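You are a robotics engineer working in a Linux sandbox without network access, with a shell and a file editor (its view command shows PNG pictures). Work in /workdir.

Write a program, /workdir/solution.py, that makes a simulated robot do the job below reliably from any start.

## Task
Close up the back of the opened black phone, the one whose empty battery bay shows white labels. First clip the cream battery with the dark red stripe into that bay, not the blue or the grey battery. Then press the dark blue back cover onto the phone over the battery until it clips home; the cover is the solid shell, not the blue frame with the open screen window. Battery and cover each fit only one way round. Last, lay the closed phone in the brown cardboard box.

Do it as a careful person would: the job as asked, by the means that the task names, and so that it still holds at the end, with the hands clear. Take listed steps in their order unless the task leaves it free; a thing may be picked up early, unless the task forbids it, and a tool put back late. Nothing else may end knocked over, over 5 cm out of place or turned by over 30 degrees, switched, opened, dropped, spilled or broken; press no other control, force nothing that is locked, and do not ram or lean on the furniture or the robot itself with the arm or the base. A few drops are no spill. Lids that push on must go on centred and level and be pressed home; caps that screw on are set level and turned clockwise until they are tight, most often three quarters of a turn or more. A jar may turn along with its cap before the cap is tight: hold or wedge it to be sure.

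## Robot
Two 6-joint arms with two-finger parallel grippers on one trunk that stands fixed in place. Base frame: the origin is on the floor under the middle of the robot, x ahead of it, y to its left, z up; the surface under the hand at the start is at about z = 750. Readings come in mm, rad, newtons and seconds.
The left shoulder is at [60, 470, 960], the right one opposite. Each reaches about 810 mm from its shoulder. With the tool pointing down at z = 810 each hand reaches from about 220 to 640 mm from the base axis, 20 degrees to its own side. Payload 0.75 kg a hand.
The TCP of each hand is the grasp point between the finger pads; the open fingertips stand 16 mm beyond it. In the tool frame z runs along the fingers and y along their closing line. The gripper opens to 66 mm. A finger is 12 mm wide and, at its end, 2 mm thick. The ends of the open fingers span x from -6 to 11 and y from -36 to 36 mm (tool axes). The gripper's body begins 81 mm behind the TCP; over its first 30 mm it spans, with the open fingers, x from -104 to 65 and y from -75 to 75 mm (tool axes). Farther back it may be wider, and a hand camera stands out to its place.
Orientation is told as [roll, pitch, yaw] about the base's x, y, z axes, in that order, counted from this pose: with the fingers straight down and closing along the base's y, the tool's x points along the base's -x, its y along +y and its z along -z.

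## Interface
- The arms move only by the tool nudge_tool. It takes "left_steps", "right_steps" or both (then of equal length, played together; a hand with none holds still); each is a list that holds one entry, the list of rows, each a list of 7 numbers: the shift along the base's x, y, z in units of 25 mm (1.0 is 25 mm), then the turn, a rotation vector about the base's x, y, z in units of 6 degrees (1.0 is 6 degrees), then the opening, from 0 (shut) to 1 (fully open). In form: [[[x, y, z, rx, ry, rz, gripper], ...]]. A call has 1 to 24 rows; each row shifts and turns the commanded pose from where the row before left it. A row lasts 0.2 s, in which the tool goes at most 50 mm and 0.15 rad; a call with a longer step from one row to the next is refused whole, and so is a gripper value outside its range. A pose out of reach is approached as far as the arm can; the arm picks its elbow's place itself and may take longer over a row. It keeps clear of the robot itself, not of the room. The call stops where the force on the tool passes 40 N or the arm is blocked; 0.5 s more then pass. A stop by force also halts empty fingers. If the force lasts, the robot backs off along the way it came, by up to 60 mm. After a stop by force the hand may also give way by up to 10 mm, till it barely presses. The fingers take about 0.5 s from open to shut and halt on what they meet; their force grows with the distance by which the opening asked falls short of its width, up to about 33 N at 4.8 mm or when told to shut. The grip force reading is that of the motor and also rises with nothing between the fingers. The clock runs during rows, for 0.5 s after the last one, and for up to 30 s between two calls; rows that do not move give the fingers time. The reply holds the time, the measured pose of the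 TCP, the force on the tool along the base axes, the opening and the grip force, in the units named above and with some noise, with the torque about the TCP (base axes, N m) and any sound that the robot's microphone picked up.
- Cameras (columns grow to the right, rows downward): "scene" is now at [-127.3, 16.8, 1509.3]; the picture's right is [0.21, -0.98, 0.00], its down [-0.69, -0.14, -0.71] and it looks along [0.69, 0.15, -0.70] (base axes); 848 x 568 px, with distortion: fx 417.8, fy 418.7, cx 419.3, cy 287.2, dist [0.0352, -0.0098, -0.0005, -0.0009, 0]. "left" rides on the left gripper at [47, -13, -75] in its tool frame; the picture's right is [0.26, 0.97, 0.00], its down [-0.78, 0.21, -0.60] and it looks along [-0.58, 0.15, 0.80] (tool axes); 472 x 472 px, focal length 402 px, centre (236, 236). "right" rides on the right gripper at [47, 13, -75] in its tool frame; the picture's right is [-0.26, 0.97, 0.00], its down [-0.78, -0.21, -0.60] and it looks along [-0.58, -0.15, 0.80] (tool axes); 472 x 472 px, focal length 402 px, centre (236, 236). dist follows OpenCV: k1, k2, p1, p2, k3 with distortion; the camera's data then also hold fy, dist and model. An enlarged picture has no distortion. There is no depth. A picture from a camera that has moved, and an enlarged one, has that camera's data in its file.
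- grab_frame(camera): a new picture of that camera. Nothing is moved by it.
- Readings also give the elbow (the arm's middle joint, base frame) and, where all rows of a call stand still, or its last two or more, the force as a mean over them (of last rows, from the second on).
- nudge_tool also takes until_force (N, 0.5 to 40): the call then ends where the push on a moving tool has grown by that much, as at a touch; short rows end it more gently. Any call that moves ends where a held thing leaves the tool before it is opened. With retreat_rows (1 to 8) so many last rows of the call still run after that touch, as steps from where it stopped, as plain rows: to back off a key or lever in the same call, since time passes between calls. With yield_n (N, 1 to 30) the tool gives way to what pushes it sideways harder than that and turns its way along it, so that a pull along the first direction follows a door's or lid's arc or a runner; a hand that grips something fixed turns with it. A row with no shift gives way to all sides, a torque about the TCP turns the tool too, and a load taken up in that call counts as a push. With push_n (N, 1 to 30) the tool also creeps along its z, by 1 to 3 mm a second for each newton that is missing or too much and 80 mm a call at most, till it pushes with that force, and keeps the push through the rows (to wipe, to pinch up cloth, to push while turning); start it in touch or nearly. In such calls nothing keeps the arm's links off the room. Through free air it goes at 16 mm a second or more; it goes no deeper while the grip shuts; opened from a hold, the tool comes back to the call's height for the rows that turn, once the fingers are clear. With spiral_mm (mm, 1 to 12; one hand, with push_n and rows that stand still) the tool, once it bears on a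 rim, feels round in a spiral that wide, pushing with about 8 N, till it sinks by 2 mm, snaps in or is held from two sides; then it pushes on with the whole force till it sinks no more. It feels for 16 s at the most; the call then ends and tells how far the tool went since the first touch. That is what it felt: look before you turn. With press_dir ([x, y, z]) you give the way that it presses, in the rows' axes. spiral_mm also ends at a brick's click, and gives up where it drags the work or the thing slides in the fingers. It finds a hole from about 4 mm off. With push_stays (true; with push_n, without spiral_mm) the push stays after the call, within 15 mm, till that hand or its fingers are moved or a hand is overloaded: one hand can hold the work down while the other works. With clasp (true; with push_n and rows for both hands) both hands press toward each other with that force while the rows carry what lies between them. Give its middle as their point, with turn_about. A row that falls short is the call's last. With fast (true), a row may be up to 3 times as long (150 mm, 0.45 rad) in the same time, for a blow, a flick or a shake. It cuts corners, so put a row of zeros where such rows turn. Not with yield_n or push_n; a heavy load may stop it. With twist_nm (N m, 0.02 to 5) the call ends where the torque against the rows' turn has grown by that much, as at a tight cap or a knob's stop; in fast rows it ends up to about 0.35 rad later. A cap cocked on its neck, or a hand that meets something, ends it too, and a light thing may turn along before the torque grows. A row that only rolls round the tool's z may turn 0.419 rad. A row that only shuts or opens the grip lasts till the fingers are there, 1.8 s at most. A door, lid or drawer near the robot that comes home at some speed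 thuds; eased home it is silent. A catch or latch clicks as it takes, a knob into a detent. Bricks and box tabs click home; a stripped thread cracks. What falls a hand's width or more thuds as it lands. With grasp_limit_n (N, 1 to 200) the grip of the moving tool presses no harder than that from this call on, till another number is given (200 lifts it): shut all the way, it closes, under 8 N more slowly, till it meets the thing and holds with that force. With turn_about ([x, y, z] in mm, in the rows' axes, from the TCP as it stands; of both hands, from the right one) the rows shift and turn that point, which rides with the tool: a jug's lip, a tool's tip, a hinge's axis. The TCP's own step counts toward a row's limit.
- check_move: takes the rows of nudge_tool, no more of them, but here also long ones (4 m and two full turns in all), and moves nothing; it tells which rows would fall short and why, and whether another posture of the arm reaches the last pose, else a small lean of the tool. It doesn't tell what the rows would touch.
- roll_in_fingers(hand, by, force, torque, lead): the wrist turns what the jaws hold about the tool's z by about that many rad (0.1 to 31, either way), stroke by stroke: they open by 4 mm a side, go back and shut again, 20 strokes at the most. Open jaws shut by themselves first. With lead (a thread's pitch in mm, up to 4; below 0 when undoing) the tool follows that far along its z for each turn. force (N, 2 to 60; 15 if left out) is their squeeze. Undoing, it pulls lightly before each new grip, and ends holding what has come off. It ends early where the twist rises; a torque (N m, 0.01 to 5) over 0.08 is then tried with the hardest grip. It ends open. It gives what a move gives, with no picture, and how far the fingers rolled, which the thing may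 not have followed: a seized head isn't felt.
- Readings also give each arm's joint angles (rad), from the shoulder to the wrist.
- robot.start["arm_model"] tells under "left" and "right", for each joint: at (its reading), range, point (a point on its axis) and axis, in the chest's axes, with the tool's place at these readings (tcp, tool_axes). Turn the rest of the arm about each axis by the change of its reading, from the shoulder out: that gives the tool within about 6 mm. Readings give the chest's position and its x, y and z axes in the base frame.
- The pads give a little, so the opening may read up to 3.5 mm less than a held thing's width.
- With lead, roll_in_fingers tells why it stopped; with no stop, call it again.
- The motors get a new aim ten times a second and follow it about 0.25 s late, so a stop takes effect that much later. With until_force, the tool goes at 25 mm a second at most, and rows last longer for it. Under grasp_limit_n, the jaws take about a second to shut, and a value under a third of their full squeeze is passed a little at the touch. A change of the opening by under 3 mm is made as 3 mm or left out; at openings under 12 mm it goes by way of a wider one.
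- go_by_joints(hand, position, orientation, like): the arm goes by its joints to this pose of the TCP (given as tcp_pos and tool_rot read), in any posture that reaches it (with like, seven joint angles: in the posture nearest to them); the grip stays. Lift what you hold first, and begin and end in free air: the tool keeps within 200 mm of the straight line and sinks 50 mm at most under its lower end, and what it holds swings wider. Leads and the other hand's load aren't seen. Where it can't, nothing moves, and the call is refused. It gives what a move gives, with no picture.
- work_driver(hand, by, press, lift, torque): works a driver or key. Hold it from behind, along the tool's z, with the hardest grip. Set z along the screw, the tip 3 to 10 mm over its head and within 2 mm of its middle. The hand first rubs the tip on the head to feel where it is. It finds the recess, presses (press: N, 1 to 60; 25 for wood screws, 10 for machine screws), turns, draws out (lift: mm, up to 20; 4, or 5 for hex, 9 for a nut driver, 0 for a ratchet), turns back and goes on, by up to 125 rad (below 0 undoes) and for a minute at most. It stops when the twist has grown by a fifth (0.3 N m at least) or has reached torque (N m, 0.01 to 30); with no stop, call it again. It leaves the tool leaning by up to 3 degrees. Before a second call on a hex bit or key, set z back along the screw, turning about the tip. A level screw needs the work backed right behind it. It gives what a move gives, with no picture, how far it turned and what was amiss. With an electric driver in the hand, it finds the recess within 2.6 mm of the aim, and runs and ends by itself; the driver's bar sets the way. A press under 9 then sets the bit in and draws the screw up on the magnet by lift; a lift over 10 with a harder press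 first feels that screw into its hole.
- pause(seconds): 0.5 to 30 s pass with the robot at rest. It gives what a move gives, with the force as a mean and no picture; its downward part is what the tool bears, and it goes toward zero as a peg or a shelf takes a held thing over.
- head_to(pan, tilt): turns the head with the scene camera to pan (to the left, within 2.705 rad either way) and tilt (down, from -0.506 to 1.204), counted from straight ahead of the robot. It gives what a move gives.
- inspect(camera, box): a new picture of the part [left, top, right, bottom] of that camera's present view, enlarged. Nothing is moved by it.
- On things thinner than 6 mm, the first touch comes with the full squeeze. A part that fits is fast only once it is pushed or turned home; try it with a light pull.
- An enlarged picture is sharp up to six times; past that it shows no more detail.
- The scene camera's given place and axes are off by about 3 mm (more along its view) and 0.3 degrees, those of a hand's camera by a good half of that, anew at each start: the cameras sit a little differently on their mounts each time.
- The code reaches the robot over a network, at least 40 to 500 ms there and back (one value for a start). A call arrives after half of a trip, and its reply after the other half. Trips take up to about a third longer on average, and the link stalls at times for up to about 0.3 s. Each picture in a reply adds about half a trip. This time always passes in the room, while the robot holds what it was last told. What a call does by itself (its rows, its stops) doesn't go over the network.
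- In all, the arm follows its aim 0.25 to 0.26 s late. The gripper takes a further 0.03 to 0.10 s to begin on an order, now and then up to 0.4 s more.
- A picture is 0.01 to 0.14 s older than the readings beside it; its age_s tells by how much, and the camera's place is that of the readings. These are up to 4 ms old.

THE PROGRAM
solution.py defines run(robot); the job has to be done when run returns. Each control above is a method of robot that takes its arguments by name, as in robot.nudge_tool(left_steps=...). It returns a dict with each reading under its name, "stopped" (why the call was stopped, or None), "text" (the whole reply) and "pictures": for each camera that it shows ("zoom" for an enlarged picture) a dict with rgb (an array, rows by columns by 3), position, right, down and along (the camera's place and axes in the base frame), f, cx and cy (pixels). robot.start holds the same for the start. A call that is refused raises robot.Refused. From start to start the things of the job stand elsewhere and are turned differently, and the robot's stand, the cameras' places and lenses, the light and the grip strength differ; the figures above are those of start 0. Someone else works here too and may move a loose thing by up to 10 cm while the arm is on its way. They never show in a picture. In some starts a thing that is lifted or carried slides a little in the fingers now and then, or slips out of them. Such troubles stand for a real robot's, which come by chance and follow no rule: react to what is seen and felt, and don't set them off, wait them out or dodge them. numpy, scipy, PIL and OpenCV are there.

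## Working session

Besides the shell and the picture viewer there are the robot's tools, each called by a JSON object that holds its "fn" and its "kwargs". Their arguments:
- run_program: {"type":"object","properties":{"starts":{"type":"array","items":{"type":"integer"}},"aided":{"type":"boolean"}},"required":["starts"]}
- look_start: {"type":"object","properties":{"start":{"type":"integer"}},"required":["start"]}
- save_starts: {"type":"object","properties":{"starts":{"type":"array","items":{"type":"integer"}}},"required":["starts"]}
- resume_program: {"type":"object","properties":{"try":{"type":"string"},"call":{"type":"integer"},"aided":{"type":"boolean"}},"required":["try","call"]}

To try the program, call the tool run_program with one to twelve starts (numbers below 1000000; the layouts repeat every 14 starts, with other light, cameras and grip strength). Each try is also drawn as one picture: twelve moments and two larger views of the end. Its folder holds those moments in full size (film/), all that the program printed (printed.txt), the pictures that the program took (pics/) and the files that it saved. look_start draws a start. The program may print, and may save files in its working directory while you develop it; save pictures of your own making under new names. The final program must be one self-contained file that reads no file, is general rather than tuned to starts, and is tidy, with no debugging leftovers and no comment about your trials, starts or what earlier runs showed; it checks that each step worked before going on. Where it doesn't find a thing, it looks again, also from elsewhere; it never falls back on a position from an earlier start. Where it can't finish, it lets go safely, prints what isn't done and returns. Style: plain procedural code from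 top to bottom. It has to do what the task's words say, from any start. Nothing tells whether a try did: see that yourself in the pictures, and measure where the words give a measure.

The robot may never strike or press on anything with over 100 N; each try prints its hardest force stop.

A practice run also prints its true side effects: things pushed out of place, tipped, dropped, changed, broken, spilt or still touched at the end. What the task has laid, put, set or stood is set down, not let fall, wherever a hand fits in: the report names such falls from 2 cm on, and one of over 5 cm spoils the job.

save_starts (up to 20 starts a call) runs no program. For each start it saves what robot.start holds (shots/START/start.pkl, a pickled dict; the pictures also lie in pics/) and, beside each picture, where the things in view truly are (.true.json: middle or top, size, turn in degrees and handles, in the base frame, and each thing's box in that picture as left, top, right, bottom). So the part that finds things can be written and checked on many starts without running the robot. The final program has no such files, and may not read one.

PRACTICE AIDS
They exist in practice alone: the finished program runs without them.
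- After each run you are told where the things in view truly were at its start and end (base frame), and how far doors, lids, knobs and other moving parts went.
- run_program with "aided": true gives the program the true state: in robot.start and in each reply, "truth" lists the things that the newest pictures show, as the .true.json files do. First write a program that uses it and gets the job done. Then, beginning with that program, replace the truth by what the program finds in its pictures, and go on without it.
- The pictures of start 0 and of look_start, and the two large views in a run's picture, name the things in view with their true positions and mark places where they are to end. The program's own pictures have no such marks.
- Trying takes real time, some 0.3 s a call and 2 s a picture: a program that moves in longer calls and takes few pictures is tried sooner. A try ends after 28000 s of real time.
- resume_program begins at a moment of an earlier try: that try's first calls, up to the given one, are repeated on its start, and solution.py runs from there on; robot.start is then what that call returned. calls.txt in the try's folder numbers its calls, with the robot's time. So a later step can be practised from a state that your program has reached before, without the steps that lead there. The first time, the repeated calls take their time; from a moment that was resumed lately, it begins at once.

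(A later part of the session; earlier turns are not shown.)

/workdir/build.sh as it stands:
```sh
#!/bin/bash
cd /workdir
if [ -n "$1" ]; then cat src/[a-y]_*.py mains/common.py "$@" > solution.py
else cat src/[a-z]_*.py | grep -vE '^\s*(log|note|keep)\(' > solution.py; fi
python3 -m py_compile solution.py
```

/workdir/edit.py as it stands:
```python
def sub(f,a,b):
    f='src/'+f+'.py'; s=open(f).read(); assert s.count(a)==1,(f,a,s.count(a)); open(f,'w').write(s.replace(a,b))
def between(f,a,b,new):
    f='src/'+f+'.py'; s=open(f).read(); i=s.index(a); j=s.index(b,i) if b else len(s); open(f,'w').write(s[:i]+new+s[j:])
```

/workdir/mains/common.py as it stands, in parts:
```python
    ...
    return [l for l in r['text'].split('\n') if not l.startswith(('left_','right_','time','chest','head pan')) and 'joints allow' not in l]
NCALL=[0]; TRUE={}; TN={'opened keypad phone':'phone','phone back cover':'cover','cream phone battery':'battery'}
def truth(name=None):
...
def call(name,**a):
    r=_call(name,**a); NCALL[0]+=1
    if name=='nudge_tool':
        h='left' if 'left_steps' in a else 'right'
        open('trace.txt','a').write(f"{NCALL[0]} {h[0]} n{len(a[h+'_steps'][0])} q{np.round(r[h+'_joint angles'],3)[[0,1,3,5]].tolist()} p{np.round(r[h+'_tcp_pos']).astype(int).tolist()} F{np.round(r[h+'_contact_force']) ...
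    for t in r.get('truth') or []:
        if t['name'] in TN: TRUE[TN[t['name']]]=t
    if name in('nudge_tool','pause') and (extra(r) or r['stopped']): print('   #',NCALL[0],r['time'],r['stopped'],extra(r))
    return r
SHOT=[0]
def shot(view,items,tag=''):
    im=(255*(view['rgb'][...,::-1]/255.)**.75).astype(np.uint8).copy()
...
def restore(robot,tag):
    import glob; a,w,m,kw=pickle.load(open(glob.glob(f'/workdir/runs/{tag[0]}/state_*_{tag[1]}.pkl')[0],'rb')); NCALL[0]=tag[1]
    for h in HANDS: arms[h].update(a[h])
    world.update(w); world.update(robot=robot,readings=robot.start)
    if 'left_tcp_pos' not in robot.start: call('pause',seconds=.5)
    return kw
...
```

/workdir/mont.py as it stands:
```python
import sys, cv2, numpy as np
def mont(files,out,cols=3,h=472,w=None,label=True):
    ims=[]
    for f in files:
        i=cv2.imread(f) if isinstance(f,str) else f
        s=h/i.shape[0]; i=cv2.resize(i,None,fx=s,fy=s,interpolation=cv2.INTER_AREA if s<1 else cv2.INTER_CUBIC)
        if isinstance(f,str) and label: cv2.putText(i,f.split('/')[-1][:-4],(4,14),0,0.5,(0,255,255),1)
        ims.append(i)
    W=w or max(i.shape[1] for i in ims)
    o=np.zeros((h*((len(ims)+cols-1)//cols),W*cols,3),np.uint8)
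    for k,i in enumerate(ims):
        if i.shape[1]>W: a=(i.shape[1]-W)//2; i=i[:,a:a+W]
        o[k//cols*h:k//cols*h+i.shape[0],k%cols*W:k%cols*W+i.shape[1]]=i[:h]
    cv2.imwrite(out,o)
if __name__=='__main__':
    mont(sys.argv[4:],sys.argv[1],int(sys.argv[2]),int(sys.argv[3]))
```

```bash
cd /workdir && for s in 35 41; do echo == $s; grep -E "swing|push clear|lay out|Trouble|TRUTH|SEAT|TRUE|#.*\[" runs/045_start$s/out.txt | grep -vE "^  \[[0-9]+\] #[0-9]+ (battery|phone|plain phone|tumbled battery|cover|box) [^T]*$" | cut -c1-200 | head -48; done
```

```text
== 35
   lay out phone right [297.    5.  760.5] [ 3.2  0.  10.4]
Trouble while trying to clip the battery into the phone: FORCED the held thing left the tool
   TRUTH phone[297, -3, 756] yaw -90 tilt 1 cover[350, 150, 781] yaw 0 tilt 0 battery[324, -34, 762] yaw -121 tilt 160
  [23] #69 tumbled battery [323.7 -31.8 755.3] rpy [-166.4    8.8   61.1] body:1.00 cap:1.00 TRUE [324, -34] top 774 yaw -121 tilt 160
   push clear tumbled battery left 34 [21.7 39.4  0. ] [307.7 -63.1 780.1]
  [27] #86 tumbled battery [338.  -22.5 753.4] rpy [-170.6    6.7   55.9] body:1.00 cap:0.88 TRUE [337, -25] top 768 yaw -125 tilt 167
   push clear tumbled battery right 27 [-25.2 -37.3   0. ] [359.6  13.6 775.7]
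  [31] #100 tumbled battery [338.1 -22.8 753.5] rpy [-170.5    6.8   55.8] body:1.00 cap:0.88 TRUE [337, -25] top 768 yaw -125 tilt 167
   push clear tumbled battery right 27 [-25.3 -37.2   0. ] [359.8  13.4 775.8]
  [35] #114 tumbled battery [338.4 -22.9 753.3] rpy [-170.7    6.6   55.8] body:1.00 cap:0.88 TRUE [337, -25] top 768 yaw -125 tilt 167
   push clear tumbled battery right 24 [-25.3 -37.2   0. ] [360.1  13.2 775.6]
  [39] #128 tumbled battery [337.9 -22.5 753.5] rpy [-170.7    6.7   55.8] body:1.00 cap:0.88 TRUE [337, -25] top 768 yaw -125 tilt 167
   push clear tumbled battery right 28 [-25.3 -37.2   0. ] [359.6  13.6 775.8]
  [43] #142 tumbled battery [338.  -22.5 753.5] rpy [-170.6    6.7   55.9] body:1.00 cap:0.88 TRUE [337, -25] top 768 yaw -125 tilt 167
   push clear tumbled battery right 27 [-25.2 -37.3   0. ] [359.7  13.6 775.8]
Trouble while trying to clip the battery into the phone: the battery and the phone still lie awkwardly
   TRUTH phone[297, -3, 756] yaw -90 tilt 1 cover[350, 150, 781] yaw 0 tilt 0 battery[337, -25, 759] yaw -125 tilt 167
  [47] #157 tumbled battery [338.1 -22.7 753.4] rpy [-170.6    6.7   55.9] body:1.00 cap:0.88 TRUE [337, -25] top 768 yaw -125 tilt 167
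   push clear tumbled battery right 27 [-25.3 -37.2   0. ] [359.7  13.5 775.7]
  [51] #171 tumbled battery [337.9 -22.6 753.6] rpy [-170.7    6.8   55.8] body:1.00 cap:0.88 TRUE [337, -25] top 768 yaw -125 tilt 167
   push clear tumbled battery right 38 [-25.3 -37.2   0. ] [359.6  13.6 775.9]
  [55] #185 tumbled battery [338.  -22.8 753.6] rpy [-170.6    6.8   55.8] body:1.00 cap:0.81 TRUE [337, -25] top 768 yaw -125 tilt 167
   push clear tumbled battery right 37 [-25.3 -37.2   0. ] [359.7  13.4 775.9]
  [59] #199 tumbled battery [338.2 -22.6 753.2] rpy [-170.4    6.5   55.9] body:1.00 cap:0.88 TRUE [337, -25] top 768 yaw -125 tilt 167
   push clear tumbled battery right 28 [-25.2 -37.3   0. ] [359.9  13.5 775.5]
  [63] #213 tumbled battery [338.3 -22.6 753.2] rpy [-170.6    6.6   55.8] body:1.00 cap:0.88 TRUE [337, -25] top 768 yaw -125 tilt 167
   push clear tumbled battery right 27 [-25.3 -37.2   0. ] [360.   13.6 775.5]
  [67] #227 tumbled battery [337.8 -22.7 753.8] rpy [-170.5    6.7   55.9] body:1.00 cap:0.81 TRUE [337, -25] top 768 yaw -125 tilt 167
   push clear tumbled battery right 25 [-25.2 -37.3   0. ] [359.5  13.5 776.1]
Trouble while trying to clip the battery into the phone: the battery and the phone still lie awkwardly
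   TRUTH phone[297, -3, 756] yaw -90 tilt 1 cover[350, 150, 781] yaw 0 tilt 0 battery[337, -25, 759] yaw -125 tilt 167
  [71] #242 tumbled battery [338.2 -22.5 753.4] rpy [-170.6    6.6   55.9] body:1.00 cap:0.85 TRUE [337, -25] top 768 yaw -125 tilt 167
   push clear tumbled battery right 19 [-25.2 -37.3   0. ] [359.9  13.6 775.7]
  [75] #256 tumbled battery [338.1 -22.5 753.4] rpy [-170.6    6.7   55.9] body:1.00 cap:0.88 TRUE [337, -25] top 768 yaw -125 tilt 167
   push clear tumbled battery right 16 [-25.3 -37.2   0. ] [359.8  13.7 775.7]
  [79] #270 tumbled battery [338.  -22.7 753.4] rpy [-170.6    6.7   55.9] body:0.98 cap:0.88 TRUE [337, -25] top 768 yaw -125 tilt 167
   push clear tumbled battery right 17 [-25.2 -37.3   0. ] [359.7  13.4 775.7]
  [83] #284 tumbled battery [337.8 -22.5 753.4] rpy [-170.5    6.7   55.8] body:1.00 cap:0.88 TRUE [337, -25] top 768 yaw -125 tilt 167
   push clear tumbled battery right 18 [-25.3 -37.2   0. ] [359.5  13.6 775.7]
  [87] #298 tumbled battery [338.1 -22.6 753.3] rpy [-170.6    6.6   55.8] body:1.00 cap:0.88 TRUE [337, -25] top 768 yaw -125 tilt 167
   push clear tumbled battery right 17 [-25.3 -37.2   0. ] [359.8  13.5 775.6]
  [91] #312 tumbled battery [338.2 -22.7 753.3] rpy [-170.6    6.6   55.8] body:1.00 cap:0.88 TRUE [337, -25] top 768 yaw -125 tilt 167
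   push clear tumbled battery right 18 [-25.3 -37.2   0. ] [359.8  13.5 775.6]
Trouble while trying to clip the battery into the phone: the battery and the phone still lie awkwardly
   TRUTH phone[297, -3, 756] yaw -90 tilt 1 cover[350, 150, 781] yaw 0 tilt 0 battery[337, -25, 759] yaw -125 tilt 167
  [95] #327 tumbled battery [338.2 -22.8 753.4] rpy [-170.7    6.8   55.8] body:1.00 cap:0.88 TRUE [337, -25] top 768 yaw -125 tilt 167
   push clear tumbled battery right 18 [-25.3 -37.2   0. ] [359.8  13.4 775.7]
  [99] #341 tumbled battery [338.1 -22.7 753.6] rpy [-170.6    6.6   55.8] body:1.00 cap:0.88 TRUE [337, -25] top 768 yaw -125 tilt 167
== 41
   lay out phone right [297.  -10.  760.5] [-42.    0.   10.4]
  [11] #41 battery [349.2 -50.5 793.3] rpy [1.5 1.4 0.1] body:0.76 cap:1.00 stripe:1.00 TRUE [350, -50] top 790 yaw 0 tilt 0
   lay out phone right [297.  -10.  760.5] [-16.9   0.   10.4]
  [20] #68 battery [349.9 -14.8 756.8] rpy [ 0.2 -1.3 -0.9] body:0.58 cap:1.00 stripe:1.00 TRUE [348, -13] top 755 yaw 0 tilt 0
   lay out phone right [297.  -10.  760.5] [-30.6   0.   10.4]
  [29] #97 battery [349.5 -14.8 757. ] rpy [-0.2 -1.4 -0.6] body:0.59 cap:1.00 stripe:1.00 TRUE [348, -13] top 755 yaw 0 tilt 0
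   lay out phone right [297.  -10.  760.5] [-30.6   0.   10.4]
  [38] #125 battery [349.8 -14.8 756.6] rpy [ 0.8 -1.4 -0.7] body:0.56 cap:1.00 stripe:1.00 TRUE [348, -13] top 755 yaw 0 tilt 0
   lay out phone right [297.  -10.  760.5] [-30.6   0.   10.4]
  [47] #154 battery [349.2 -15.1 757.6] rpy [-0.6 -1.2 -0.6] body:0.59 cap:1.00 stripe:0.91 TRUE [348, -13] top 755 yaw 0 tilt 0
   lay out phone right [297.  -10.  760.5] [-30.6   0.   10.4]
Trouble while trying to clip the battery into the phone: the battery and the phone still lie awkwardly
   TRUTH phone[294, -9, 756] yaw -90 tilt 1 cover[350, 200, 781] yaw 0 tilt 0 battery[348, -13, 753] yaw 0 tilt 0
  [56] #184 battery [349.6 -14.9 757.2] rpy [ 0.1 -1.3 -0.7] body:0.62 cap:1.00 stripe:1.00 TRUE [348, -13] top 755 yaw 0 tilt 0
   lay out phone right [297.  -10.  760.5] [-30.6   0.   10.4]
  [65] #212 battery [349.8 -14.7 756.6] rpy [ 0.6 -1.4 -0.8] body:0.60 cap:1.00 stripe:1.00 TRUE [348, -13] top 755 yaw 0 tilt 0
   lay out phone right [297.  -10.  760.5] [-30.6   0.   10.4]
  [77] #247 battery [350.1 -14.6 756.3] rpy [ 0.8 -1.4 -0.8] body:0.55 cap:1.00 stripe:1.00 TRUE [348, -13] top 755 yaw 0 tilt 0
   lay out phone right [297.  -10.  760.5] [-30.6   0.   10.4]
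  [86] #276 battery [349.9 -14.6 756.8] rpy [-0.4 -1.7 -0.7] body:0.96 cap:1.00 stripe:0.91 TRUE [348, -13] top 755 yaw 0 tilt 0
   push clear battery right 61 [ -1.1 -80.    0. ] [350.5  20.5 769.2]
  [90] #291 battery [352.9 -41.3 756. ] rpy [ 1.2 -1.9 -4.1] body:0.89 cap:1.00 stripe:1.00 TRUE [351, -40] top 755 yaw -4 tilt 0
   lay out phone right [297.  -10.  760.5] [-16.9   0.   10.4]
  [99] #319 battery [352.5 -41.3 755.8] rpy [ 1.2 -1.8 -4. ] body:0.92 cap:1.00 stripe:1.00 TRUE [351, -40] top 755 yaw -4 tilt 0
   lay out phone right [297.  -10.  760.5] [-16.9   0.   10.4]
Trouble while trying to clip the battery into the phone: the battery and the phone still lie awkwardly
   TRUTH phone[294, -10, 756] yaw -90 tilt 1 cover[350, 200, 781] yaw 0 tilt 0 battery[351, -40, 753] yaw -4 tilt 0
  [108] #349 battery [352.6 -41.4 756.4] rpy [ 1.  -1.6 -4. ] body:0.93 cap:1.00 stripe:1.00 TRUE [351, -40] top 755 yaw -4 tilt 0
   lay out phone right [297.  -10.  760.5] [-16.9   0.   10.4]
  [117] #378 battery [352.7 -41.2 756. ] rpy [ 1.3 -1.8 -4. ] body:0.91 cap:1.00 stripe:1.00 TRUE [351, -40] top 755 yaw -4 tilt 0
   lay out phone right [297.  -10.  760.5] [-16.9   0.   10.4]
  [126] #406 battery [354.5 -41.1 756.5] rpy [ 0.8 -1.9 -2.6] body:0.93 cap:1.00 stripe:1.00 TRUE [352, -39] top 755 yaw -2 tilt 0
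   lay out phone right [297.  -10.  760.5] [-16.9   0.   10.4]
  [135] #434 battery [353.7 -41.2 757. ] rpy [-0.9 -1.8 -2.5] body:1.00 cap:1.00 stripe:0.91 TRUE [352, -39] top 755 yaw -2 tilt 0
   lay out phone right [297.  -10.  760.5] [-16.9   0.   10.4]
  [144] #463 battery [353.6 -41.3 757.5] rpy [ 0.5 -1.3 -2.4] body:0.97 cap:1.00 stripe:1.00 TRUE [352, -39] top 755 yaw -2 tilt 0
   lay out phone right [297.  -10.  760.5] [-16.9   0.   10.4]
  [153] #491 battery [353.7 -41.5 757.2] rpy [ 0.4 -1.4 -2.6] body:0.99 cap:1.00 stripe:1.00 TRUE [352, -39] top 755 yaw -2 tilt 0
   lay out phone right [297.  -10.  760.5] [-16.9   0.   10.4]
Trouble while trying to clip the battery into the phone: the battery and the phone still lie awkwardly
   TRUTH phone[297, -8, 756] yaw -90 tilt 1 cover[350, 200, 781] yaw 0 tilt 0 battery[352, -39, 753] yaw -2 tilt 0
  [163] #519 battery [353.3 -41.2 758.4] rpy [-0.8 -1.  -2.6] body:0.96 cap:1.00 stripe:0.91 TRUE [352, -39] top 755 yaw -2 tilt 0
   lay out phone right [297.  -10.  760.5] [-16.9   0.   10.4]
  [172] #547 battery [354.1 -41.1 756.7] rpy [ 0.6 -1.9 -2.8] body:0.93 cap:1.00 stripe:1.00 TRUE [352, -39] top 755 yaw -2 tilt 0
   lay out phone right [297.  -10.  760.5] [-16.9   0.   10.4]
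  [182] #574 battery [353.4 -41.2 757.4] rpy [-1.1 -1.4 -2.5] body:0.96 cap:1.00 stripe:0.91 TRUE [352, -39] top 755 yaw -2 tilt 0
   lay out phone right [297.  -10.  760.5] [-16.9   0.   10.4]
  [191] #602 battery [354.1 -41.  756.8] rpy [ 0.9 -1.6 -2.5] body:0.94 cap:1.00 stripe:1.00 TRUE [352, -39] top 755 yaw -2 tilt 0
```

```bash
cd /workdir && grep -E "swing|push clear|lay out|Trouble|TRUTH|SEAT|TRUE|#.*\[" runs/045_start33/out.txt | grep -vE "^  \[[0-9]+\] #[0-9]+ (battery|phone|plain phone|tumbled battery|cover|box|loaded phone|closed phone) [^T]*$" | cut -c1-220 | head -48; cat runs/045_start33/printed.txt | head -30
```

```text
   lay out phone right [297.  -10.  760.5] [-3.2  0.  10.4]
Trouble while trying to clip the battery into the phone: FORCED the held thing left the tool
   TRUTH phone[299, -14, 756] yaw -90 tilt 1 cover[350, 100, 781] yaw 0 tilt 0 battery[298, -85, 760] yaw -61 tilt 14
  [22] #66 battery [299.6 -85.2 764.3] rpy [  7.6  11.3 -59.3] body:0.99 cap:1.00 stripe:1.00 TRUE [298, -85] top 770 yaw -61 tilt 14
   lay out battery right [ 265. -215.  755.] [ 9.5  0.  13.6]
Trouble while trying to clip the battery into the phone: the fingers missed the battery
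   TRUTH phone[299, -13, 756] yaw -93 tilt 1 cover[350, 100, 781] yaw 0 tilt 0 battery[274, -95, 759] yaw -69 tilt 13
  [29] #84 battery [275.3 -95.4 762.6] rpy [  5.2   9.9 -69.4] body:1.00 cap:1.00 stripe:1.00 TRUE [274, -95] top 767 yaw -71 tilt 11
   lay out battery right [ 265. -215.  755.] [ 3.2  0.  13.6]
   # 102 188.4 stopped in row 4 (right hand): the held thing left the tool; the commanded pose is now the measured one ['stopped in row 4 (right hand): the held thing left the tool; the commanded pose is now the measured
Trouble while trying to clip the battery into the phone: the right arm was stopped: stopped in row 4 (right hand): the held thing left the tool; the commanded pose is now the measured one
   TRUTH phone[299, -13, 756] yaw -92 tilt 1 cover[350, 100, 781] yaw 0 tilt 0 battery[269, -96, 758] yaw -68 tilt 20
  [39] #109 battery [270.  -96.5 763.8] rpy [ 20.3  -3.4 -68.7] body:1.00 cap:1.00 stripe:1.00 TRUE [269, -96] top 767 yaw -68 tilt 20
   swing right [ 0.   2.5 13.6] rpy [180.   20.3  90. ] [ 265. -215.  755.] rpy [  0.   0. -60.] 8
   SEAT battery [-0.1 -0.1  0.6] rpy [-0.1 -3.4  0.7] true [-0.  0.  2.] yaw 1 tilt 1
   # 188 335.4 None ['heard: snap']
   SEAT battery [-0.2 -0.   0.8] rpy [-0.3 -3.3  0.8] true [-0.  0.  2.] yaw 1 tilt 1
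Trouble while trying to press the back cover home: FORCED the held thing left the tool
   TRUTH phone[300, -9, 756] yaw -91 tilt 1 cover[295, 116, 767] yaw -70 tilt 33 battery[300, -31, 758] yaw -90 tilt 1
  [83] #228 cover [292.5 111.2 770.7] rpy [ 33.2   0.3 -69.5] body:1.00 windows:1.00 TRUE [295, 116] top 784 yaw -70 tilt 33
   push clear cover left 5 [ 15.8 -42.2   0. ] [271.1 179.4 782.3]
  [87] #242 cover [295.3 105.  760.2] rpy [  2.4  -0.3 -74.3] body:1.00 windows:1.00 TRUE [295, 108] top 759 yaw -75 tilt 2
   lay out cover left [260. 170. 757.] [-43.7   0.   11.4]
   SEAT cover [8.4 5.5 0.8] rpy [0.  0.8 1. ] [-0.4  0. ] true [-0. -0.  2.] yaw -0 tilt 1
   # 314 579.7 None ['heard: snap']
   SEAT cover [-1.  -0.8 -0.6] rpy [-0. -0.  1.] [ 1.4 -0. ] true [-0.  0.  2.] yaw 1 tilt 1
```

```bash
cd /workdir && sed -n 1,30p runs/045_start41/out.txt | cut -c1-170; sed -n 8,60p runs/045_start41/trace.txt | cut -c1-110; cat shots.py
```

```text
   {'battery': [np.float64(25.288858504226223)], 'cover': [np.float64(26.940378012476042)]}
   STEP find the things
   calibrated left 0.9722222222222222
   calibrated right 1.0
  [0] #9 battery [344.9 -49.1 796.1] rpy [-2.8 -1.8 -0.1] body:1.00 cap:0.88 stripe:0.91 
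  [1] #10 cover [349.5 199.5 784.7] rpy [ 0.7  0.4 -0.1] body:1.00 windows:0.99 
  [2] #11 box [508.7  10.8 811.3] rpy [ -3.   -0.1 -87.6] body:1.00 
KEPT step0 call 11
   STEP clip the battery into the phone
  [3] #12 battery [341.9 -48.7 800.5] rpy [-2.6 -1.2 -0.1] body:1.00 cap:0.94 stripe:0.91 
  [4] #13 phone [330.3  14.6 758.3] rpy [-1.  -0.  -1.6] bay:1.00 body:1.00 label:1.00 plates:1.00 
   lay out phone right [297.  -10.  760.5] [-42.    0.   10.4]
  [5] #17 phone [329.5  12.7 759.5] rpy [-1.7  0.2  1.2] bay:1.00 body:1.00 plates:1.00 
  [6] #19 phone [330.7  13.1 760.1] rpy [-0.2 -0.2 -1.6] body:1.00 
  [7] #21 phone [330.8  12.5 759.9] rpy [-0.2 -0.1 -1.6] body:1.00 
  [8] #23 phone [330.6  12.5 759.7] rpy [-0.1 -0.1 -1.6] body:1.00 
   miss [-0.9 -0.6  0. ]
  [9] #26 phone [331.4  13.9 775.4] rpy [-0.6  2.  -1.6] body:1.00 
   press [-1.4 -0.5  4.3] [293.7  29.1 769.8]
   press [ -7.7 -13.3   7.8] [293.7  28.3 769.5]
   press [-2.1 -3.7 13. ] [293.8  28.2 769.4]
  [10] #38 battery [342.3 -48.7 799.9] rpy [-2.6 -1.3 -0.1] body:1.00 cap:0.94 stripe:0.91 
  [11] #41 battery [349.2 -50.5 793.3] rpy [1.5 1.4 0.1] body:0.76 cap:1.00 stripe:1.00 TRUE [350, -50] top 790 yaw 0 tilt 0
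  [12] #41 plain phone [297.  -11.8 761.5] rpy [  0.   -0.  -92.5] body:1.00 
  [13] #43 phone [296.5 -12.3 758.1] rpy [ -0.6   0.  -92.3] bay:1.00 body:1.00 label:1.00 plates:1.00 
   lay out phone right [297.  -10.  760.5] [-16.9   0.   10.4]
  [14] #46 phone [297.  -13.1 760.6] rpy [ -1.2   1.3 -92.2] bay:1.00 body:1.00 label:1.00 plates:1.00 
  [15] #48 phone [297.6 -14.4 759.8] rpy [ -0.   -0.1 -92.4] bay:1.00 body:0.85 plates:1.00 
  [16] #50 phone [297.1 -14.4 759.9] rpy [  0.   -0.1 -92.3] bay:1.00 body:0.80 plates:1.00 
  [17] #52 phone [297.4 -14.1 759.7] rpy [  0.1  -0.1 -92.4] bay:1.00 body:0.76 plates:1.00 
18 r n8 q[1.126, 0.819, 1.19, 1.155] p[288, 5, 794] F[12, 23, -4] o61.9 
20 r n5 q[1.129, 0.864, 1.169, 1.138] p[288, 8, 777] F[-9, -20, 4] o61.9 
22 r n3 q[1.136, 0.899, 1.122, 1.154] p[288, 14, 770] F[-10, -24, 3] o61.9 
24 r n2 q[1.136, 0.899, 1.121, 1.154] p[288, 15, 770] F[-3, -8, 3] o44.8 
25 r n4 q[1.138, 0.876, 1.108, 1.192] p[288, 16, 786] F[-2, -4, -9] o44.8 
27 r n21 q[1.141, 0.967, 0.909, 1.33] p[300, 30, 792] F[3, 8, 5] o44.8 
28 r n5 q[1.138, 0.969, 0.97, 1.241] p[294, 32, 774] F[4, 8, 4] o44.8 
29 r n5 q[1.136, 0.965, 0.99, 1.225] p[294, 29, 770] F[-1, 0, 4] o45.1 
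30 r n5 q[1.134, 0.967, 0.988, 1.23] p[294, 28, 770] F[-8, -13, 8] o45.1 
31 r n5 q[1.134, 0.967, 0.988, 1.23] p[294, 28, 769] F[-2, -4, 13] o45.1 
32 r n3 q[1.136, 0.965, 0.988, 1.23] p[294, 28, 770] F[4, 10, -2] o45.1 
33 r n2 q[1.136, 0.965, 0.99, 1.23] p[294, 28, 770] F[4, 11, -3] o57.1 
34 r n4 q[1.134, 0.923, 0.974, 1.281] p[295, 30, 798] F[-2, -4, -9] o57.1 
35 r n5 q[1.134, 0.857, 0.894, 1.428] p[295, 31, 858] F[-2, -3, -8] o57.1 
36 r n24 q[0.754, -0.25, 2.157, 1.26] p[258, -299, 967] F[9, 10, 1] o57.1 
37 r n2 q[0.691, -0.326, 2.201, 1.292] p[253, -324, 974] F[10, 10, 1] o57.1 
39 r n2 q[0.689, -0.328, 2.204, 1.292] p[252, -325, 973] F[0, 0, 0] o66.1 
40 r n10 q[0.977, 0.485, 1.525, 1.171] p[317, -93, 871] F[-11, -16, -1] o66.1 
42 r n9 q[0.672, -0.333, 2.227, 1.257] p[252, -324, 968] F[10, 9, 1] o66.1 
44 r n2 q[0.672, -0.335, 2.229, 1.258] p[252, -326, 968] F[9, 7, 0] o61.9 
45 r n15 q[1.058, 0.681, 1.391, 1.127] p[296, -44, 812] F[-10, -19, 0] o61.9 
47 r n10 q[1.086, 0.81, 1.216, 1.147] p[301, -8, 792] F[-8, -16, 2] o61.9 
49 r n4 q[1.096, 0.836, 1.213, 1.112] p[297, -2, 780] F[-9, -18, 4] o61.9 
51 r n4 q[1.1, 0.86, 1.196, 1.098] p[298, 3, 771] F[-9, -19, 5] o61.9 
53 r n2 q[1.1, 0.862, 1.19, 1.098] p[297, 4, 771] F[-6, -16, 5] o44.8 
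54 r n4 q[1.1, 0.834, 1.189, 1.124] p[298, 5, 786] F[1, 2, -8] o44.8 
56 r n11 q[1.098, 0.827, 1.187, 1.155] p[297, 0, 791] F[3, 6, 5] o44.8 
57 r n5 q[1.103, 0.871, 1.169, 1.117] p[296, 7, 772] F[-8, -18, 5] o44.8 
58 r n5 q[1.107, 0.876, 1.166, 1.114] p[296, 8, 771] F[-10, -21, 6] o44.8 
59 r n5 q[1.107, 0.876, 1.164, 1.114] p[297, 8, 771] F[2, 3, 11] o44.8 
60 r n3 q[1.107, 0.876, 1.164, 1.114] p[297, 8, 771] F[0, -3, -2] o44.8 
61 r n2 q[1.107, 0.876, 1.166, 1.108] p[297, 9, 771] F[10, 18, -2] o56.8 
62 r n4 q[1.107, 0.836, 1.152, 1.162] p[298, 10, 796] F[-4, -4, -9] o56.8 
63 r n5 q[1.107, 0.757, 1.07, 1.321] p[299, 12, 861] F[-4, -4, -9] o56.8 
64 r n14 q[0.665, -0.342, 2.222, 1.292] p[248, -328, 972] F[9, 8, 3] o56.8 
66 r n2 q[0.665, -0.347, 2.227, 1.292] p[247, -329, 972] F[1, 0, 1] o65.8 
67 r n12 q[0.99, 0.672, 1.358, 1.148] p[328, -54, 826] F[-11, -18, 1] o65.8 
69 r n3 q[0.991, 0.623, 1.316, 1.232] p[328, -51, 861] F[-1, -3, -8] o65.8 
70 r n10 q[0.649, -0.349, 2.227, 1.276] p[249, -326, 972] F[10, 9, 2] o65.8 
72 r n2 q[0.646, -0.351, 2.229, 1.278] p[248, -328, 971] F[5, 6, -1] o61.9 
73 r n15 q[1.059, 0.721, 1.328, 1.138] p[298, -30, 808] F[-11, -19, 1] o61.9 
75 r n10 q[1.103, 0.866, 1.115, 1.182] p[299, 12, 789] F[-11, -24, 2] o61.9 
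77 r n4 q[1.112, 0.897, 1.094, 1.173] p[297, 16, 779] F[-10, -22, 4] o61.9 
79 r n3 q[1.115, 0.913, 1.089, 1.155] p[296, 19, 771] F[-8, -16, 5] o61.9 
81 r n2 q[1.117, 0.915, 1.084, 1.155] p[297, 20, 771] F[-7, -17, 4] o44.8 
82 r n4 q[1.122, 0.892, 1.075, 1.19] p[295, 22, 787] F[-2, -4, -9] o44.8 
84 r n10 q[1.105, 0.86, 1.115, 1.182] p[298, 13, 792] F[3, 7, 4] o44.8 
85 r n5 q[1.112, 0.906, 1.087, 1.166] p[298, 18, 775] F[-11, -22, 3] o44.8 
86 r n5 q[1.115, 0.913, 1.087, 1.155] p[297, 20, 772] F[3, 4, 5] o44.8 
87 r n5 q[1.115, 0.915, 1.087, 1.155] p[297, 20, 771] F[-2, -6, 8] o44.8 
88 r n5 q[1.115, 0.915, 1.087, 1.155] p[297, 20, 771] F[2, 3, 13] o44.8 
89 r n3 q[1.115, 0.915, 1.087, 1.152] p[297, 20, 771] F[11, 20, 1] o44.8 
90 r n2 q[1.115, 0.913, 1.091, 1.147] p[297, 20, 771] F[9, 17, -3] o56.8 
import sys,glob
from mont import mont
d=sys.argv[1] if sys.argv[1]!='-' else sorted(glob.glob('runs/*'))[-1]
fs=sorted(glob.glob(d+'/v*.jpg'))
if len(sys.argv)>2: fs=[fs[int(i)] for i in sys.argv[2:]]
mont(fs,'tmp/a.png',min(4,len(fs)) if len(fs)!=6 else 3,350 if len(fs)>6 else 420)
```

```bash
cd /workdir && ls runs/045_start33/film | head -20; python3 shots.py runs/045_start33 81 83 85 86 87 89 91 93; grep -n "#2[2-7][0-9]" runs/045_start33/out.txt | cut -c1-150 | head -30
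```

```text
00_0s.png
01_35s.png
02_57s.png
03_92s.png
04_127s.png
05_178s.png
06_214s.png
07_296s.png
08_398s.png
09_526s.png
10_584s.png
11_661s.png
130:  [81] #225 cover [302.  118.5 785. ] rpy [  4.2  -0.9 -70.6] body:0.85 windows:0.42 
131:  [82] #225 cover [294.  115.5 791.6] rpy [ 22.9   5.7 -67.2] body:0.78 windows:1.00 
132:  [83] #228 cover [292.5 111.2 770.7] rpy [ 33.2   0.3 -69.5] body:1.00 windows:1.00 TRUE [295, 116] top 784 yaw -70 tilt 33
133:  [84] #228 plain phone [295.4  -0.2 752.4] rpy [  0.1   0.2 -81.6] body:0.15 
135:  [85] #231 cover [292.9 112.6 771.5] rpy [ 34.4  -0.6 -69.8] body:0.87 windows:1.00 
136:  [86] #239 cover [302.  109.9 771.4] rpy [  2.9   0.3 -74.6] body:0.99 windows:0.85 
137:  [87] #242 cover [295.3 105.  760.2] rpy [  2.4  -0.3 -74.3] body:1.00 windows:1.00 TRUE [295, 108] top 759 yaw -75 tilt 2
138:  [88] #242 plain phone [311.   -7.3 761.3] rpy [   0.1    0.2 -105. ] body:0.15 
140:  [89] #245 cover [295.5 103.9 759.5] rpy [  3.1  -0.6 -74.5] body:1.00 windows:1.00 
141:  [90] #247 cover [294.8 104.2 759.6] rpy [  3.2  -0.4 -74.5] body:1.00 windows:1.00 
142:  [91] #249 cover [294.7 104.2 759.4] rpy [  3.2  -0.6 -74.5] body:1.00 windows:1.00 
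143:  [92] #251 cover [294.6 104.3 759.2] rpy [  3.   -0.7 -74.5] body:1.00 windows:1.00 
145:  [93] #254 cover [293.7 104.9 773.5] rpy [  2.9  -0.2 -74.7] body:1.00 windows:1.00 
150:  [94] #266 cover [269.6 174.1 769.8] rpy [  0.6   0.4 -75.3] body:1.00 windows:0.85 
151:  [95] #267 loaded phone [308.1  -9.6 771.4] rpy [  0.    0.4 -89.5] battery:1.00 body:1.00 cap:1.00 stripe:1.00 
152:  [96] #270 loaded phone [299.9 -14.4 761.9] rpy [ -0.   -0.1 -89.5] battery:1.00 body:1.00 cap:1.00 stripe:0.91 
153:  [97] #272 loaded phone [299.3 -14.1 761.7] rpy [  0.    0.  -89.5] battery:0.99 body:1.00 cap:1.00 stripe:0.91 
154:  [98] #274 loaded phone [298.4 -14.4 761.6] rpy [  0.    0.2 -89.3] battery:0.96 body:1.00 cap:1.00 stripe:0.98 
155:  [99] #276 loaded phone [298.2 -14.8 761.5] rpy [  0.1   0.3 -89.3] battery:0.91 body:1.00 cap:0.94 stripe:1.00 
```

View /workdir/tmp/a.png

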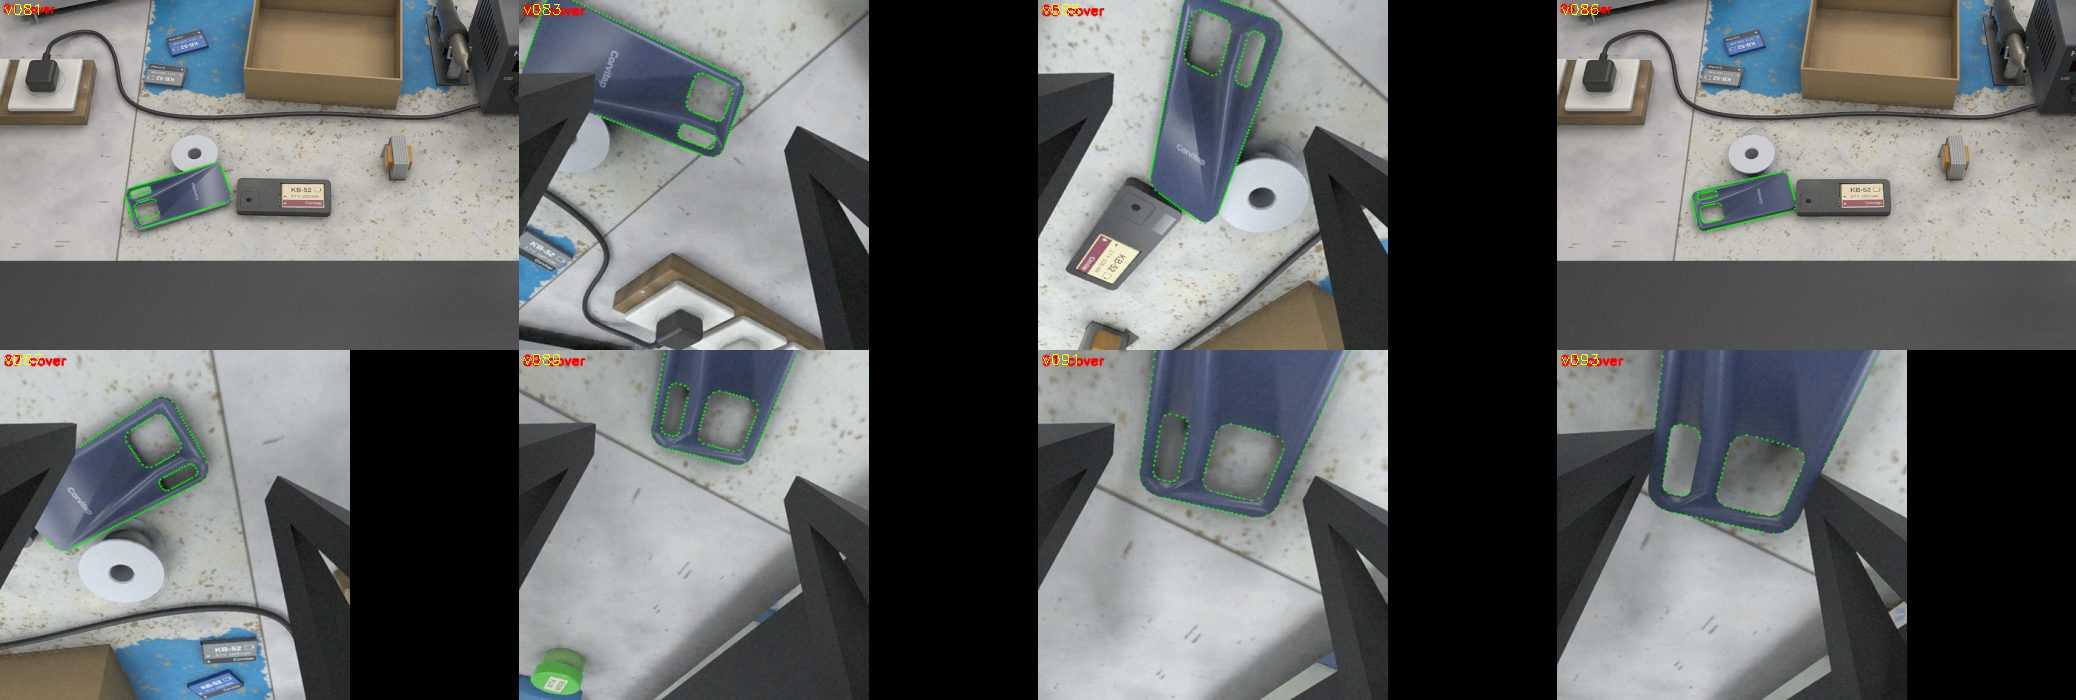

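```bash
cd /workdir && ls runs/045_start33/pics | head -8; ls runs/045_start33/pics | wc -l; ls shots | head -30; python3 - <<'E'
import json,glob
f=sorted(glob.glob('shots/*/pics/*scene*.true.json'))
print(len(f))
d=json.load(open(f[0]))
for t in (d if isinstance(d,list) else d['things']): print({k:v for k,v in t.items() if k!='box'})
E
```

```text
000_left.json
000_left.png
000_right.json
000_right.png
000_scene.json
000_scene.png
007_scene.json
007_scene.png
262
0
1
10
11
12
13
2
3
4
5
6
7
8
9
14
{'name': 'opened keypad phone', 'centre': [353.0, 26.0, 756.0], 'size': [47.0, 114.0, 10.0], 'yaw': 151.0, 'tilt': 1, 'foot_top_z': [750.0, 761.0]}
{'name': 'box for repaired phones', 'top': [549.0, 42.0, 752.0], 'size': [190.0, 160.0], 'yaw': -176.0}
{'name': 'phone back cover', 'centre': [350.0, 150.0, 781.0], 'size': [52.0, 119.0, 7.0], 'yaw': 90.0, 'tilt': 0, 'foot_top_z': [777.0, 784.0]}
{'name': 'cream phone battery', 'centre': [350.0, -100.0, 788.0], 'size': [34.0, 53.0, 5.0], 'yaw': 90.0, 'tilt': 0, 'foot_top_z': [785.0, 790.0]}
{'name': 'solder wire spool', 'centre': [366.0, 150.0, 763.0], 'size': [57.0, 88.0, 27.0], 'yaw': 90.0, 'tilt': 0, 'foot_top_z': [750.0, 777.0]}
{'name': 'hot air heat knob', 'centre': [419.0, -252.0, 808.0], 'handles': [[418.0, -252.0, 808.0]], 'moves': 'turns', 'axis': [1.0, 0.0, 0.0], 'pivot': [427.0, -252.0, 808.0], 'now': -0.0, 'shut_open': [-120.0, 120.0]}
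{'name': 'small transformer', 'centre': [354.0, -101.0, 767.0], 'size': [31.0, 53.0, 35.0], 'yaw': 90.0, 'tilt': 0, 'foot_top_z': [750.0, 785.0]}
{'name': 'hot air station plug', 'centre': [460.0, 350.0, 783.0], 'size': [36.0, 40.0, 43.0], 'yaw': 90.0, 'tilt': 0, 'foot_top_z': [761.0, 804.0]}
{'name': 'hot air switch', 'centre': [424.0, -295.0, 807.0], 'handles': [[422.0, -295.0, 807.0]], 'moves': 'turns', 'axis': [0.0, -1.0, 0.0], 'pivot': [427.0, -295.0, 808.0], 'now': 12.0, 'shut_open': [12.0, -12.0]}
{'name': 'hot air station flex', 'centre': [463.0, 118.0, 757.0], 'corners': [[435.0, -215.0, 764.0], [435.0, -215.0, 764.0], [573.0, 324.0, 756.0], [493.0, 350.0, 794.0]], 'top_z': 794.0}
{'name': 'grey phone battery', 'centre': [495.0, 200.0, 753.0], 'size': [34.0, 53.0, 5.0], 'yaw': 172.0, 'tilt': 0, 'foot_top_z': [750.0, 755.0]}
{'name': 'hot air station', 'centre': [495.0, -266.0, 817.0], 'size': [100.0, 136.0, 135.0], 'yaw': -90.0, 'tilt': 0, 'foot_top_z': [750.0, 885.0]}
{'name': 'blue phone battery', 'centre': [555.0, 175.0, 753.0], 'size': [34.0, 53.0, 5.0], 'yaw': -160.0, 'tilt': 0, 'foot_top_z': [750.0, 755.0]}
{'name': 'hot air handpiece', 'centre': [534.0, -188.0, 795.0], 'size': [184.0, 32.0, 32.0], 'yaw': -180.0, 'tilt': 15, 'foot_top_z': [756.0, 834.0]}
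{'name': 'charging hub plug', 'centre': [460.0, 447.0, 783.0], 'size': [36.0, 40.0, 43.0], 'yaw': 90.0, 'tilt': 0, 'foot_top_z': [761.0, 804.0]}
{'name': 'box for repaired phones', 'centre': [549.0, 42.0, 780.0], 'size': [200.0, 170.0, 60.0], 'yaw': -176.0, 'tilt': 0, 'foot_top_z': [750.0, 810.0]}
```

```bash
cd /workdir && sed -n 105,130p runs/045_start33/out.txt | cut -c1-130; grep -E "^(19[4-9]|20[0-9]|21[0-9]|22[0-3]) " runs/045_start33/trace.txt | cut -c1-100; grep -n "WORK_PLACE =" runs/038_*/solution.py | head -1; ls runs | grep 038
```

```text
   SEAT battery [-0.1 -0.1  0.6] rpy [-0.1 -3.4  0.7] true [-0.  0.  2.] yaw 1 tilt 1
   press [-0.3 -1.6  3.5] [301.4 -26.  778.3]
   press [2.5 2.9 7.6] [301.2 -26.4 777. ]
   # 188 335.4 None ['heard: snap']
   press [ 1.8  6.2 13.3] [301.2 -26.4 776.9]
  [68] #193 battery [300.8 -29.1 762.3] rpy [ -0.1  -3.5 -90.2] body:1.00 cap:1.00 stripe:0.91 
  [69] #193 plain phone [301.1  -7.3 761.7] rpy [  0.2  -0.2 -90.9] body:1.00 
   SEAT battery [-0.2 -0.   0.8] rpy [-0.3 -3.3  0.8] true [-0.  0.  2.] yaw 1 tilt 1
KEPT step1 call 193
   STEP press the back cover home
  [70] #196 cover [353.6 101.6 801.7] rpy [0.6 0.3 0.3] body:0.99 windows:1.00 
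  [71] #197 loaded phone [308.6  -6.5 771.3] rpy [ -0.1   0.5 -91. ] battery:1.00 body:1.00 cap:1.00 stripe:1.00 
  [72] #200 loaded phone [295.2 -12.4 763. ] rpy [ -0.6  -0.7 -93. ] battery:1.00 body:1.00 cap:0.94 stripe:0.91 
  [73] #202 loaded phone [299.6 -11.1 762. ] rpy [ -0.  -0. -91.] battery:1.00 body:1.00 cap:1.00 stripe:0.91 
  [74] #204 loaded phone [299.1 -11.4 761.5] rpy [  0.1   0.1 -90.9] battery:0.97 body:1.00 cap:1.00 stripe:0.95 
  [75] #206 loaded phone [298.6 -11.9 761.5] rpy [  0.1   0.2 -90.8] battery:0.91 body:1.00 cap:1.00 stripe:1.00 
  [76] #210 cover [350.2  96.8 785.3] rpy [-0.5 -0.1  0.3] body:0.99 windows:1.00 
  [77] #212 cover [349.6  97.  784.6] rpy [-0.4 -0.4  0.3] body:0.95 windows:1.00 
  [78] #214 cover [349.2  97.2 784.6] rpy [-0.3 -0.5  0.4] body:0.94 windows:1.00 
  [79] #216 cover [349.   97.3 784.6] rpy [-0.2 -0.6  0.4] body:0.94 windows:1.00 
   miss [-0.5  0.9  0.2]
  [80] #219 cover [348.8  97.4 800.9] rpy [-0.4 -0.7  0.2] body:0.78 windows:1.00 
Trouble while trying to press the back cover home: FORCED the held thing left the tool
   TRUTH phone[300, -9, 756] yaw -91 tilt 1 cover[295, 116, 767] yaw -70 tilt 33 battery[300, -31, 758] yaw -90 tilt 1
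KEPT trouble call 222
  [81] #225 cover [302.  118.5 785. ] rpy [  4.2  -0.9 -70.6] body:0.85 windows:0.42 
194 r n4 q[1.059, 0.595, 1.368, 1.178] p[302, -39, 860] F[-2, -2, -9] o65.9 
195 r n14 q[0.665, -0.351, 2.238, 1.262] p[250, -328, 970] F[10, 8, 1] o65.9 
198 l n2 q[0.627, -0.38, 2.272, 1.234] p[247, 333, 966] F[1, -1, 0] o61.9 
199 l n17 q[1.058, 0.424, 1.787, 0.848] p[289, 99, 831] F[-6, 12, 2] o61.9 
201 l n6 q[1.087, 0.454, 1.812, 0.759] p[278, 88, 814] F[1, -2, 6] o61.9 
203 l n14 q[1.131, 0.628, 1.546, 0.853] p[286, 30, 799] F[-5, 16, 3] o61.9 
205 l n8 q[1.155, 0.738, 1.37, 0.922] p[288, -4, 790] F[-7, 17, 3] o61.9 
207 l n2 q[1.157, 0.738, 1.37, 0.922] p[288, -5, 790] F[-3, 6, 3] o65.9 
208 l n4 q[1.157, 0.67, 1.33, 1.028] p[289, -7, 836] F[0, 0, -8] o65.9 
209 l n15 q[0.923, 0.428, 1.62, 1.126] p[328, 122, 871] F[10, -13, -4] o65.9 
211 l n13 q[0.883, 0.571, 1.569, 0.995] p[352, 106, 819] F[-10, 12, 4] o65.9 
213 l n4 q[0.894, 0.602, 1.562, 0.96] p[352, 101, 806] F[-7, 10, 4] o65.9 
215 l n4 q[0.899, 0.628, 1.555, 0.944] p[352, 98, 796] F[-8, 12, 5] o65.9 
217 l n2 q[0.902, 0.63, 1.552, 0.944] p[353, 98, 795] F[-4, 5, 4] o50.8 
218 l n4 q[0.902, 0.599, 1.546, 0.981] p[352, 98, 812] F[1, -2, -8] o50.8 
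220 l n14 q[1.021, 0.473, 1.723, 0.866] p[300, 90, 825] F[8, -15, -5] o50.8 
221 l n2 q[1.025, 0.469, 1.728, 0.86] p[300, 90, 826] F[7, -9, -5] o58.7 
223 l n3 q[1.025, 0.412, 1.7, 0.956] p[298, 92, 858] F[0, 0, -8] o58.7 
runs/038_start21/solution.py:925:WORK_PLACE = shift(280, -30, BENCH) @ turn(z=-90)
038_start21
038_start22
038_start23
038_start24
038_start25
038_start26
038_start27
038_start28
```

```bash
cd /workdir && cat > /tmp/e.py <<'E'
from edit import *
sub('mains/common.py',"""        if t['name'] in TN: TRUE[TN[t['name']]]=t
""","""        if t['name'] in TN: TRUE[TN[t['name']]]=t
        elif 'centre' in t and ('yaw' in t or 'now' in t):
            now=np.r_[t['centre'],t.get('yaw',t.get('now'))]; was=BYST.setdefault(t['name'],now)
            if abs(now-was).max()>2.5: print('   BYSTANDER',t['name'],'#',NCALL[0],was,'->',now); BYST[t['name']]=now
""")
sub('mains/common.py',"NCALL=[0]; TRUE={};","NCALL=[0]; TRUE={}; BYST={};")
E
PYTHONPATH=. python3 /tmp/e.py; cat sum.py; cat > mains/peek.py <<'E'
def test(robot):
    restore(robot,('045_start33',222))
    r=call('grab_frame',camera='scene'); print(BYST)
E
./build.sh mains/peek.py
```

```text
import sys,glob,re
lim=int(sys.argv[2]) if len(sys.argv)>2 else 9
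for d in sorted(glob.glob(f'/workdir/runs/{sys.argv[1]}*')):
    L=open(d+'/out.txt').read().split('\n'); out=[]; n=0
    for l in L:
        m=re.search(r'#\s?(\d+)',l); n=m.group(1) if m and ('[' in l) else n
        if not re.search(r'SEAT|Trouble|TRUTH|Not done|EXIT|CRASH|Error|lies|heard: [^s]|calibrated .* 0\.[0-7]',l): continue
        l=re.sub(r' +',' ',l.replace(' rpy ',' ')); l=l.replace('[ ','[').replace(' ]',']')
        l=re.sub(r'Trouble while trying to [^:]*:',f'! #{n}',l); l=re.sub(r'the (left|right) arm was stopped: stopped in row \d+ \(\w+ hand\):',r'\1 STOP',l); l=re.sub(r'; the command.*','',l)
        l=l.replace('the held thing left the tool','SLIP').replace(' yaw ',' y').replace(' tilt ',' t').replace('.]',']').replace('. ',' ')
        if l.startswith(' SEAT'):
            l=re.sub(r'SEAT cover \[[^]]*\] \[[^]]*\]','SEAT cover',l)
            if 'battery' in l and out and out[-1].startswith(l[:11]): continue
        if 'TRUTH' in l:
            if any(l==o for o in out): continue
        elif out and re.sub(r'#\d+','',l)==re.sub(r'#\d+','',out[-1]): continue
        out.append(l)
    print('==',d[14:],open(d+'/calls.txt').read().strip().split('\n')[-1][:14],'reach:',sum('out of reach' in l for l in L),'troubles:',sum('Trouble' in l for l in L),'DONE' if 'Done.' in L else 'NOT DONE')
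    for l in out[:lim]: print(l[:135])Traceback (most recent call last):
  File "/tmp/e.py", line 2, in <module>
    sub('mains/common.py',"""        if t['name'] in TN: TRUE[TN[t['name']]]=t
    ~~~^^^^^^^^^^^^^^^^^^^^^^^^^^^^^^^^^^^^^^^^^^^^^^^^^^^^^^^^^^^^^^^^^^^^^^^
    ""","""        if t['name'] in TN: TRUE[TN[t['name']]]=t
    ^^^^^^^^^^^^^^^^^^^^^^^^^^^^^^^^^^^^^^^^^^^^^^^^^^^^^^^^
    ...<2 lines>...
                if abs(now-was).max()>2.5: print('   BYSTANDER',t['name'],'#',NCALL[0],was,'->',now); BYST[t['name']]=now
                ^^^^^^^^^^^^^^^^^^^^^^^^^^^^^^^^^^^^^^^^^^^^^^^^^^^^^^^^^^^^^^^^^^^^^^^^^^^^^^^^^^^^^^^^^^^^^^^^^^^^^^^^^
    """)
    ^^^^
  File "/workdir/edit.py", line 2, in sub
    f='src/'+f+'.py'; s=open(f).read(); assert s.count(a)==1,(f,a,s.count(a)); open(f,'w').write(s.replace(a,b))
                        ~~~~^^^
FileNotFoundError: [Errno 2] No such file or directory: 'src/mains/common.py.py'
```

{"fn": "resume_program", "kwargs": {"try": "045_start33", "call": 222, "aided": true}}

```text
start 33: the program ran to its end; ended at 399 s after 1 calls; force stops 0; side effects: none; picture: runs/046_start33/film.png
truly, at the start (base frame, mm): opened keypad phone middle [358.0, -4.0, 756.0], turned 58.0 degrees; box for repaired phones top [532.0, -66.0, 752.0], turned 85.0 degrees; phone back cover middle [350.0, 100.0, 781.0], turned 90.0 degrees; solder wire spool middle [366.0, 100.0, 763.0], turned 90.0 degrees; cream phone battery middle [350.0, -150.0, 788.0], turned 90.0 degrees; hot air station flex middle [463.0, 68.0, 757.0]; small transformer middle [354.0, -151.0, 767.0], turned 90.0 degrees; hot air heat knob middle [419.0, -302.0, 808.0], turned to -0.0 degrees (shut -120.0, open 120.0); grey phone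 battery middle [495.0, 150.0, 753.0], turned 172.0 degrees; hot air station plug middle [460.0, 300.0, 783.0], turned 90.0 degrees; hot air switch middle [424.0, -345.0, 807.0], turned to 12.0 degrees (shut 12.0, open -12.0); hot air station middle [495.0, -316.0, 817.0], turned -90.0 degrees; blue phone battery middle [555.0, 125.0, 753.0], turned -160.0 degrees; hot air handpiece middle [534.0, -238.0, 795.0], turned -180.0 degrees; box for repaired phones middle [532.0, -66.0, 780.0], turned 85.0 degrees; charging hub plug middle [460.0, 397.0, 783.0], turned 90.0 degrees
truly, at the end (base frame, mm): opened keypad phone middle [300.0, -9.0, 756.0], turned -1.0 degrees; box for repaired phones top [532.0, -66.0, 752.0], turned 85.0 degrees; phone back cover middle [295.0, 116.0, 767.0], turned 20.0 degrees; solder wire spool middle [366.0, 100.0, 763.0], turned 90.0 degrees; cream phone battery middle [300.0, -31.0, 758.0], turned 0.0 degrees; hot air station flex middle [463.0, 68.0, 757.0]; grey phone battery middle [495.0, 150.0, 753.0], turned 172.0 degrees; hot air heat knob middle [419.0, -302.0, 808.0], turned to -0.0 degrees (shut -120.0, open 120.0); hot air switch middle [424.0, -345.0, 807.0], turned to 12.0 degrees (shut 12.0, open -12.0); small transformer middle [354.0, -150.0, 767.0], turned 90.0 degrees; hot air station plug middle [460.0, 300.0, 783.0], turned 90.0 degrees; blue phone battery middle [555.0, 125.0, 753.0], turned -160.0 degrees; box for repaired phones middle [532.0, -66.0, 780.0], turned 85.0 degrees; hot air station middle [495.0, -316.0, 817.0], turned -90.0 degrees; green flux lid middle [280.0, 430.0, 771.0], turned 90.0 degrees; charging hub plug middle [460.0, 397.0, 783.0], turned 90.0 degrees
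truly, parts that move: hot air heat knob turns from -120 (shut) to 120 (open) degrees: -0 at the start, -0 to -0 on the way, -0 at the end; hot air switch turns from 12 (shut) to -12 (open) degrees: 12 at the start, 12 to 12 on the way, 12 at the end
```

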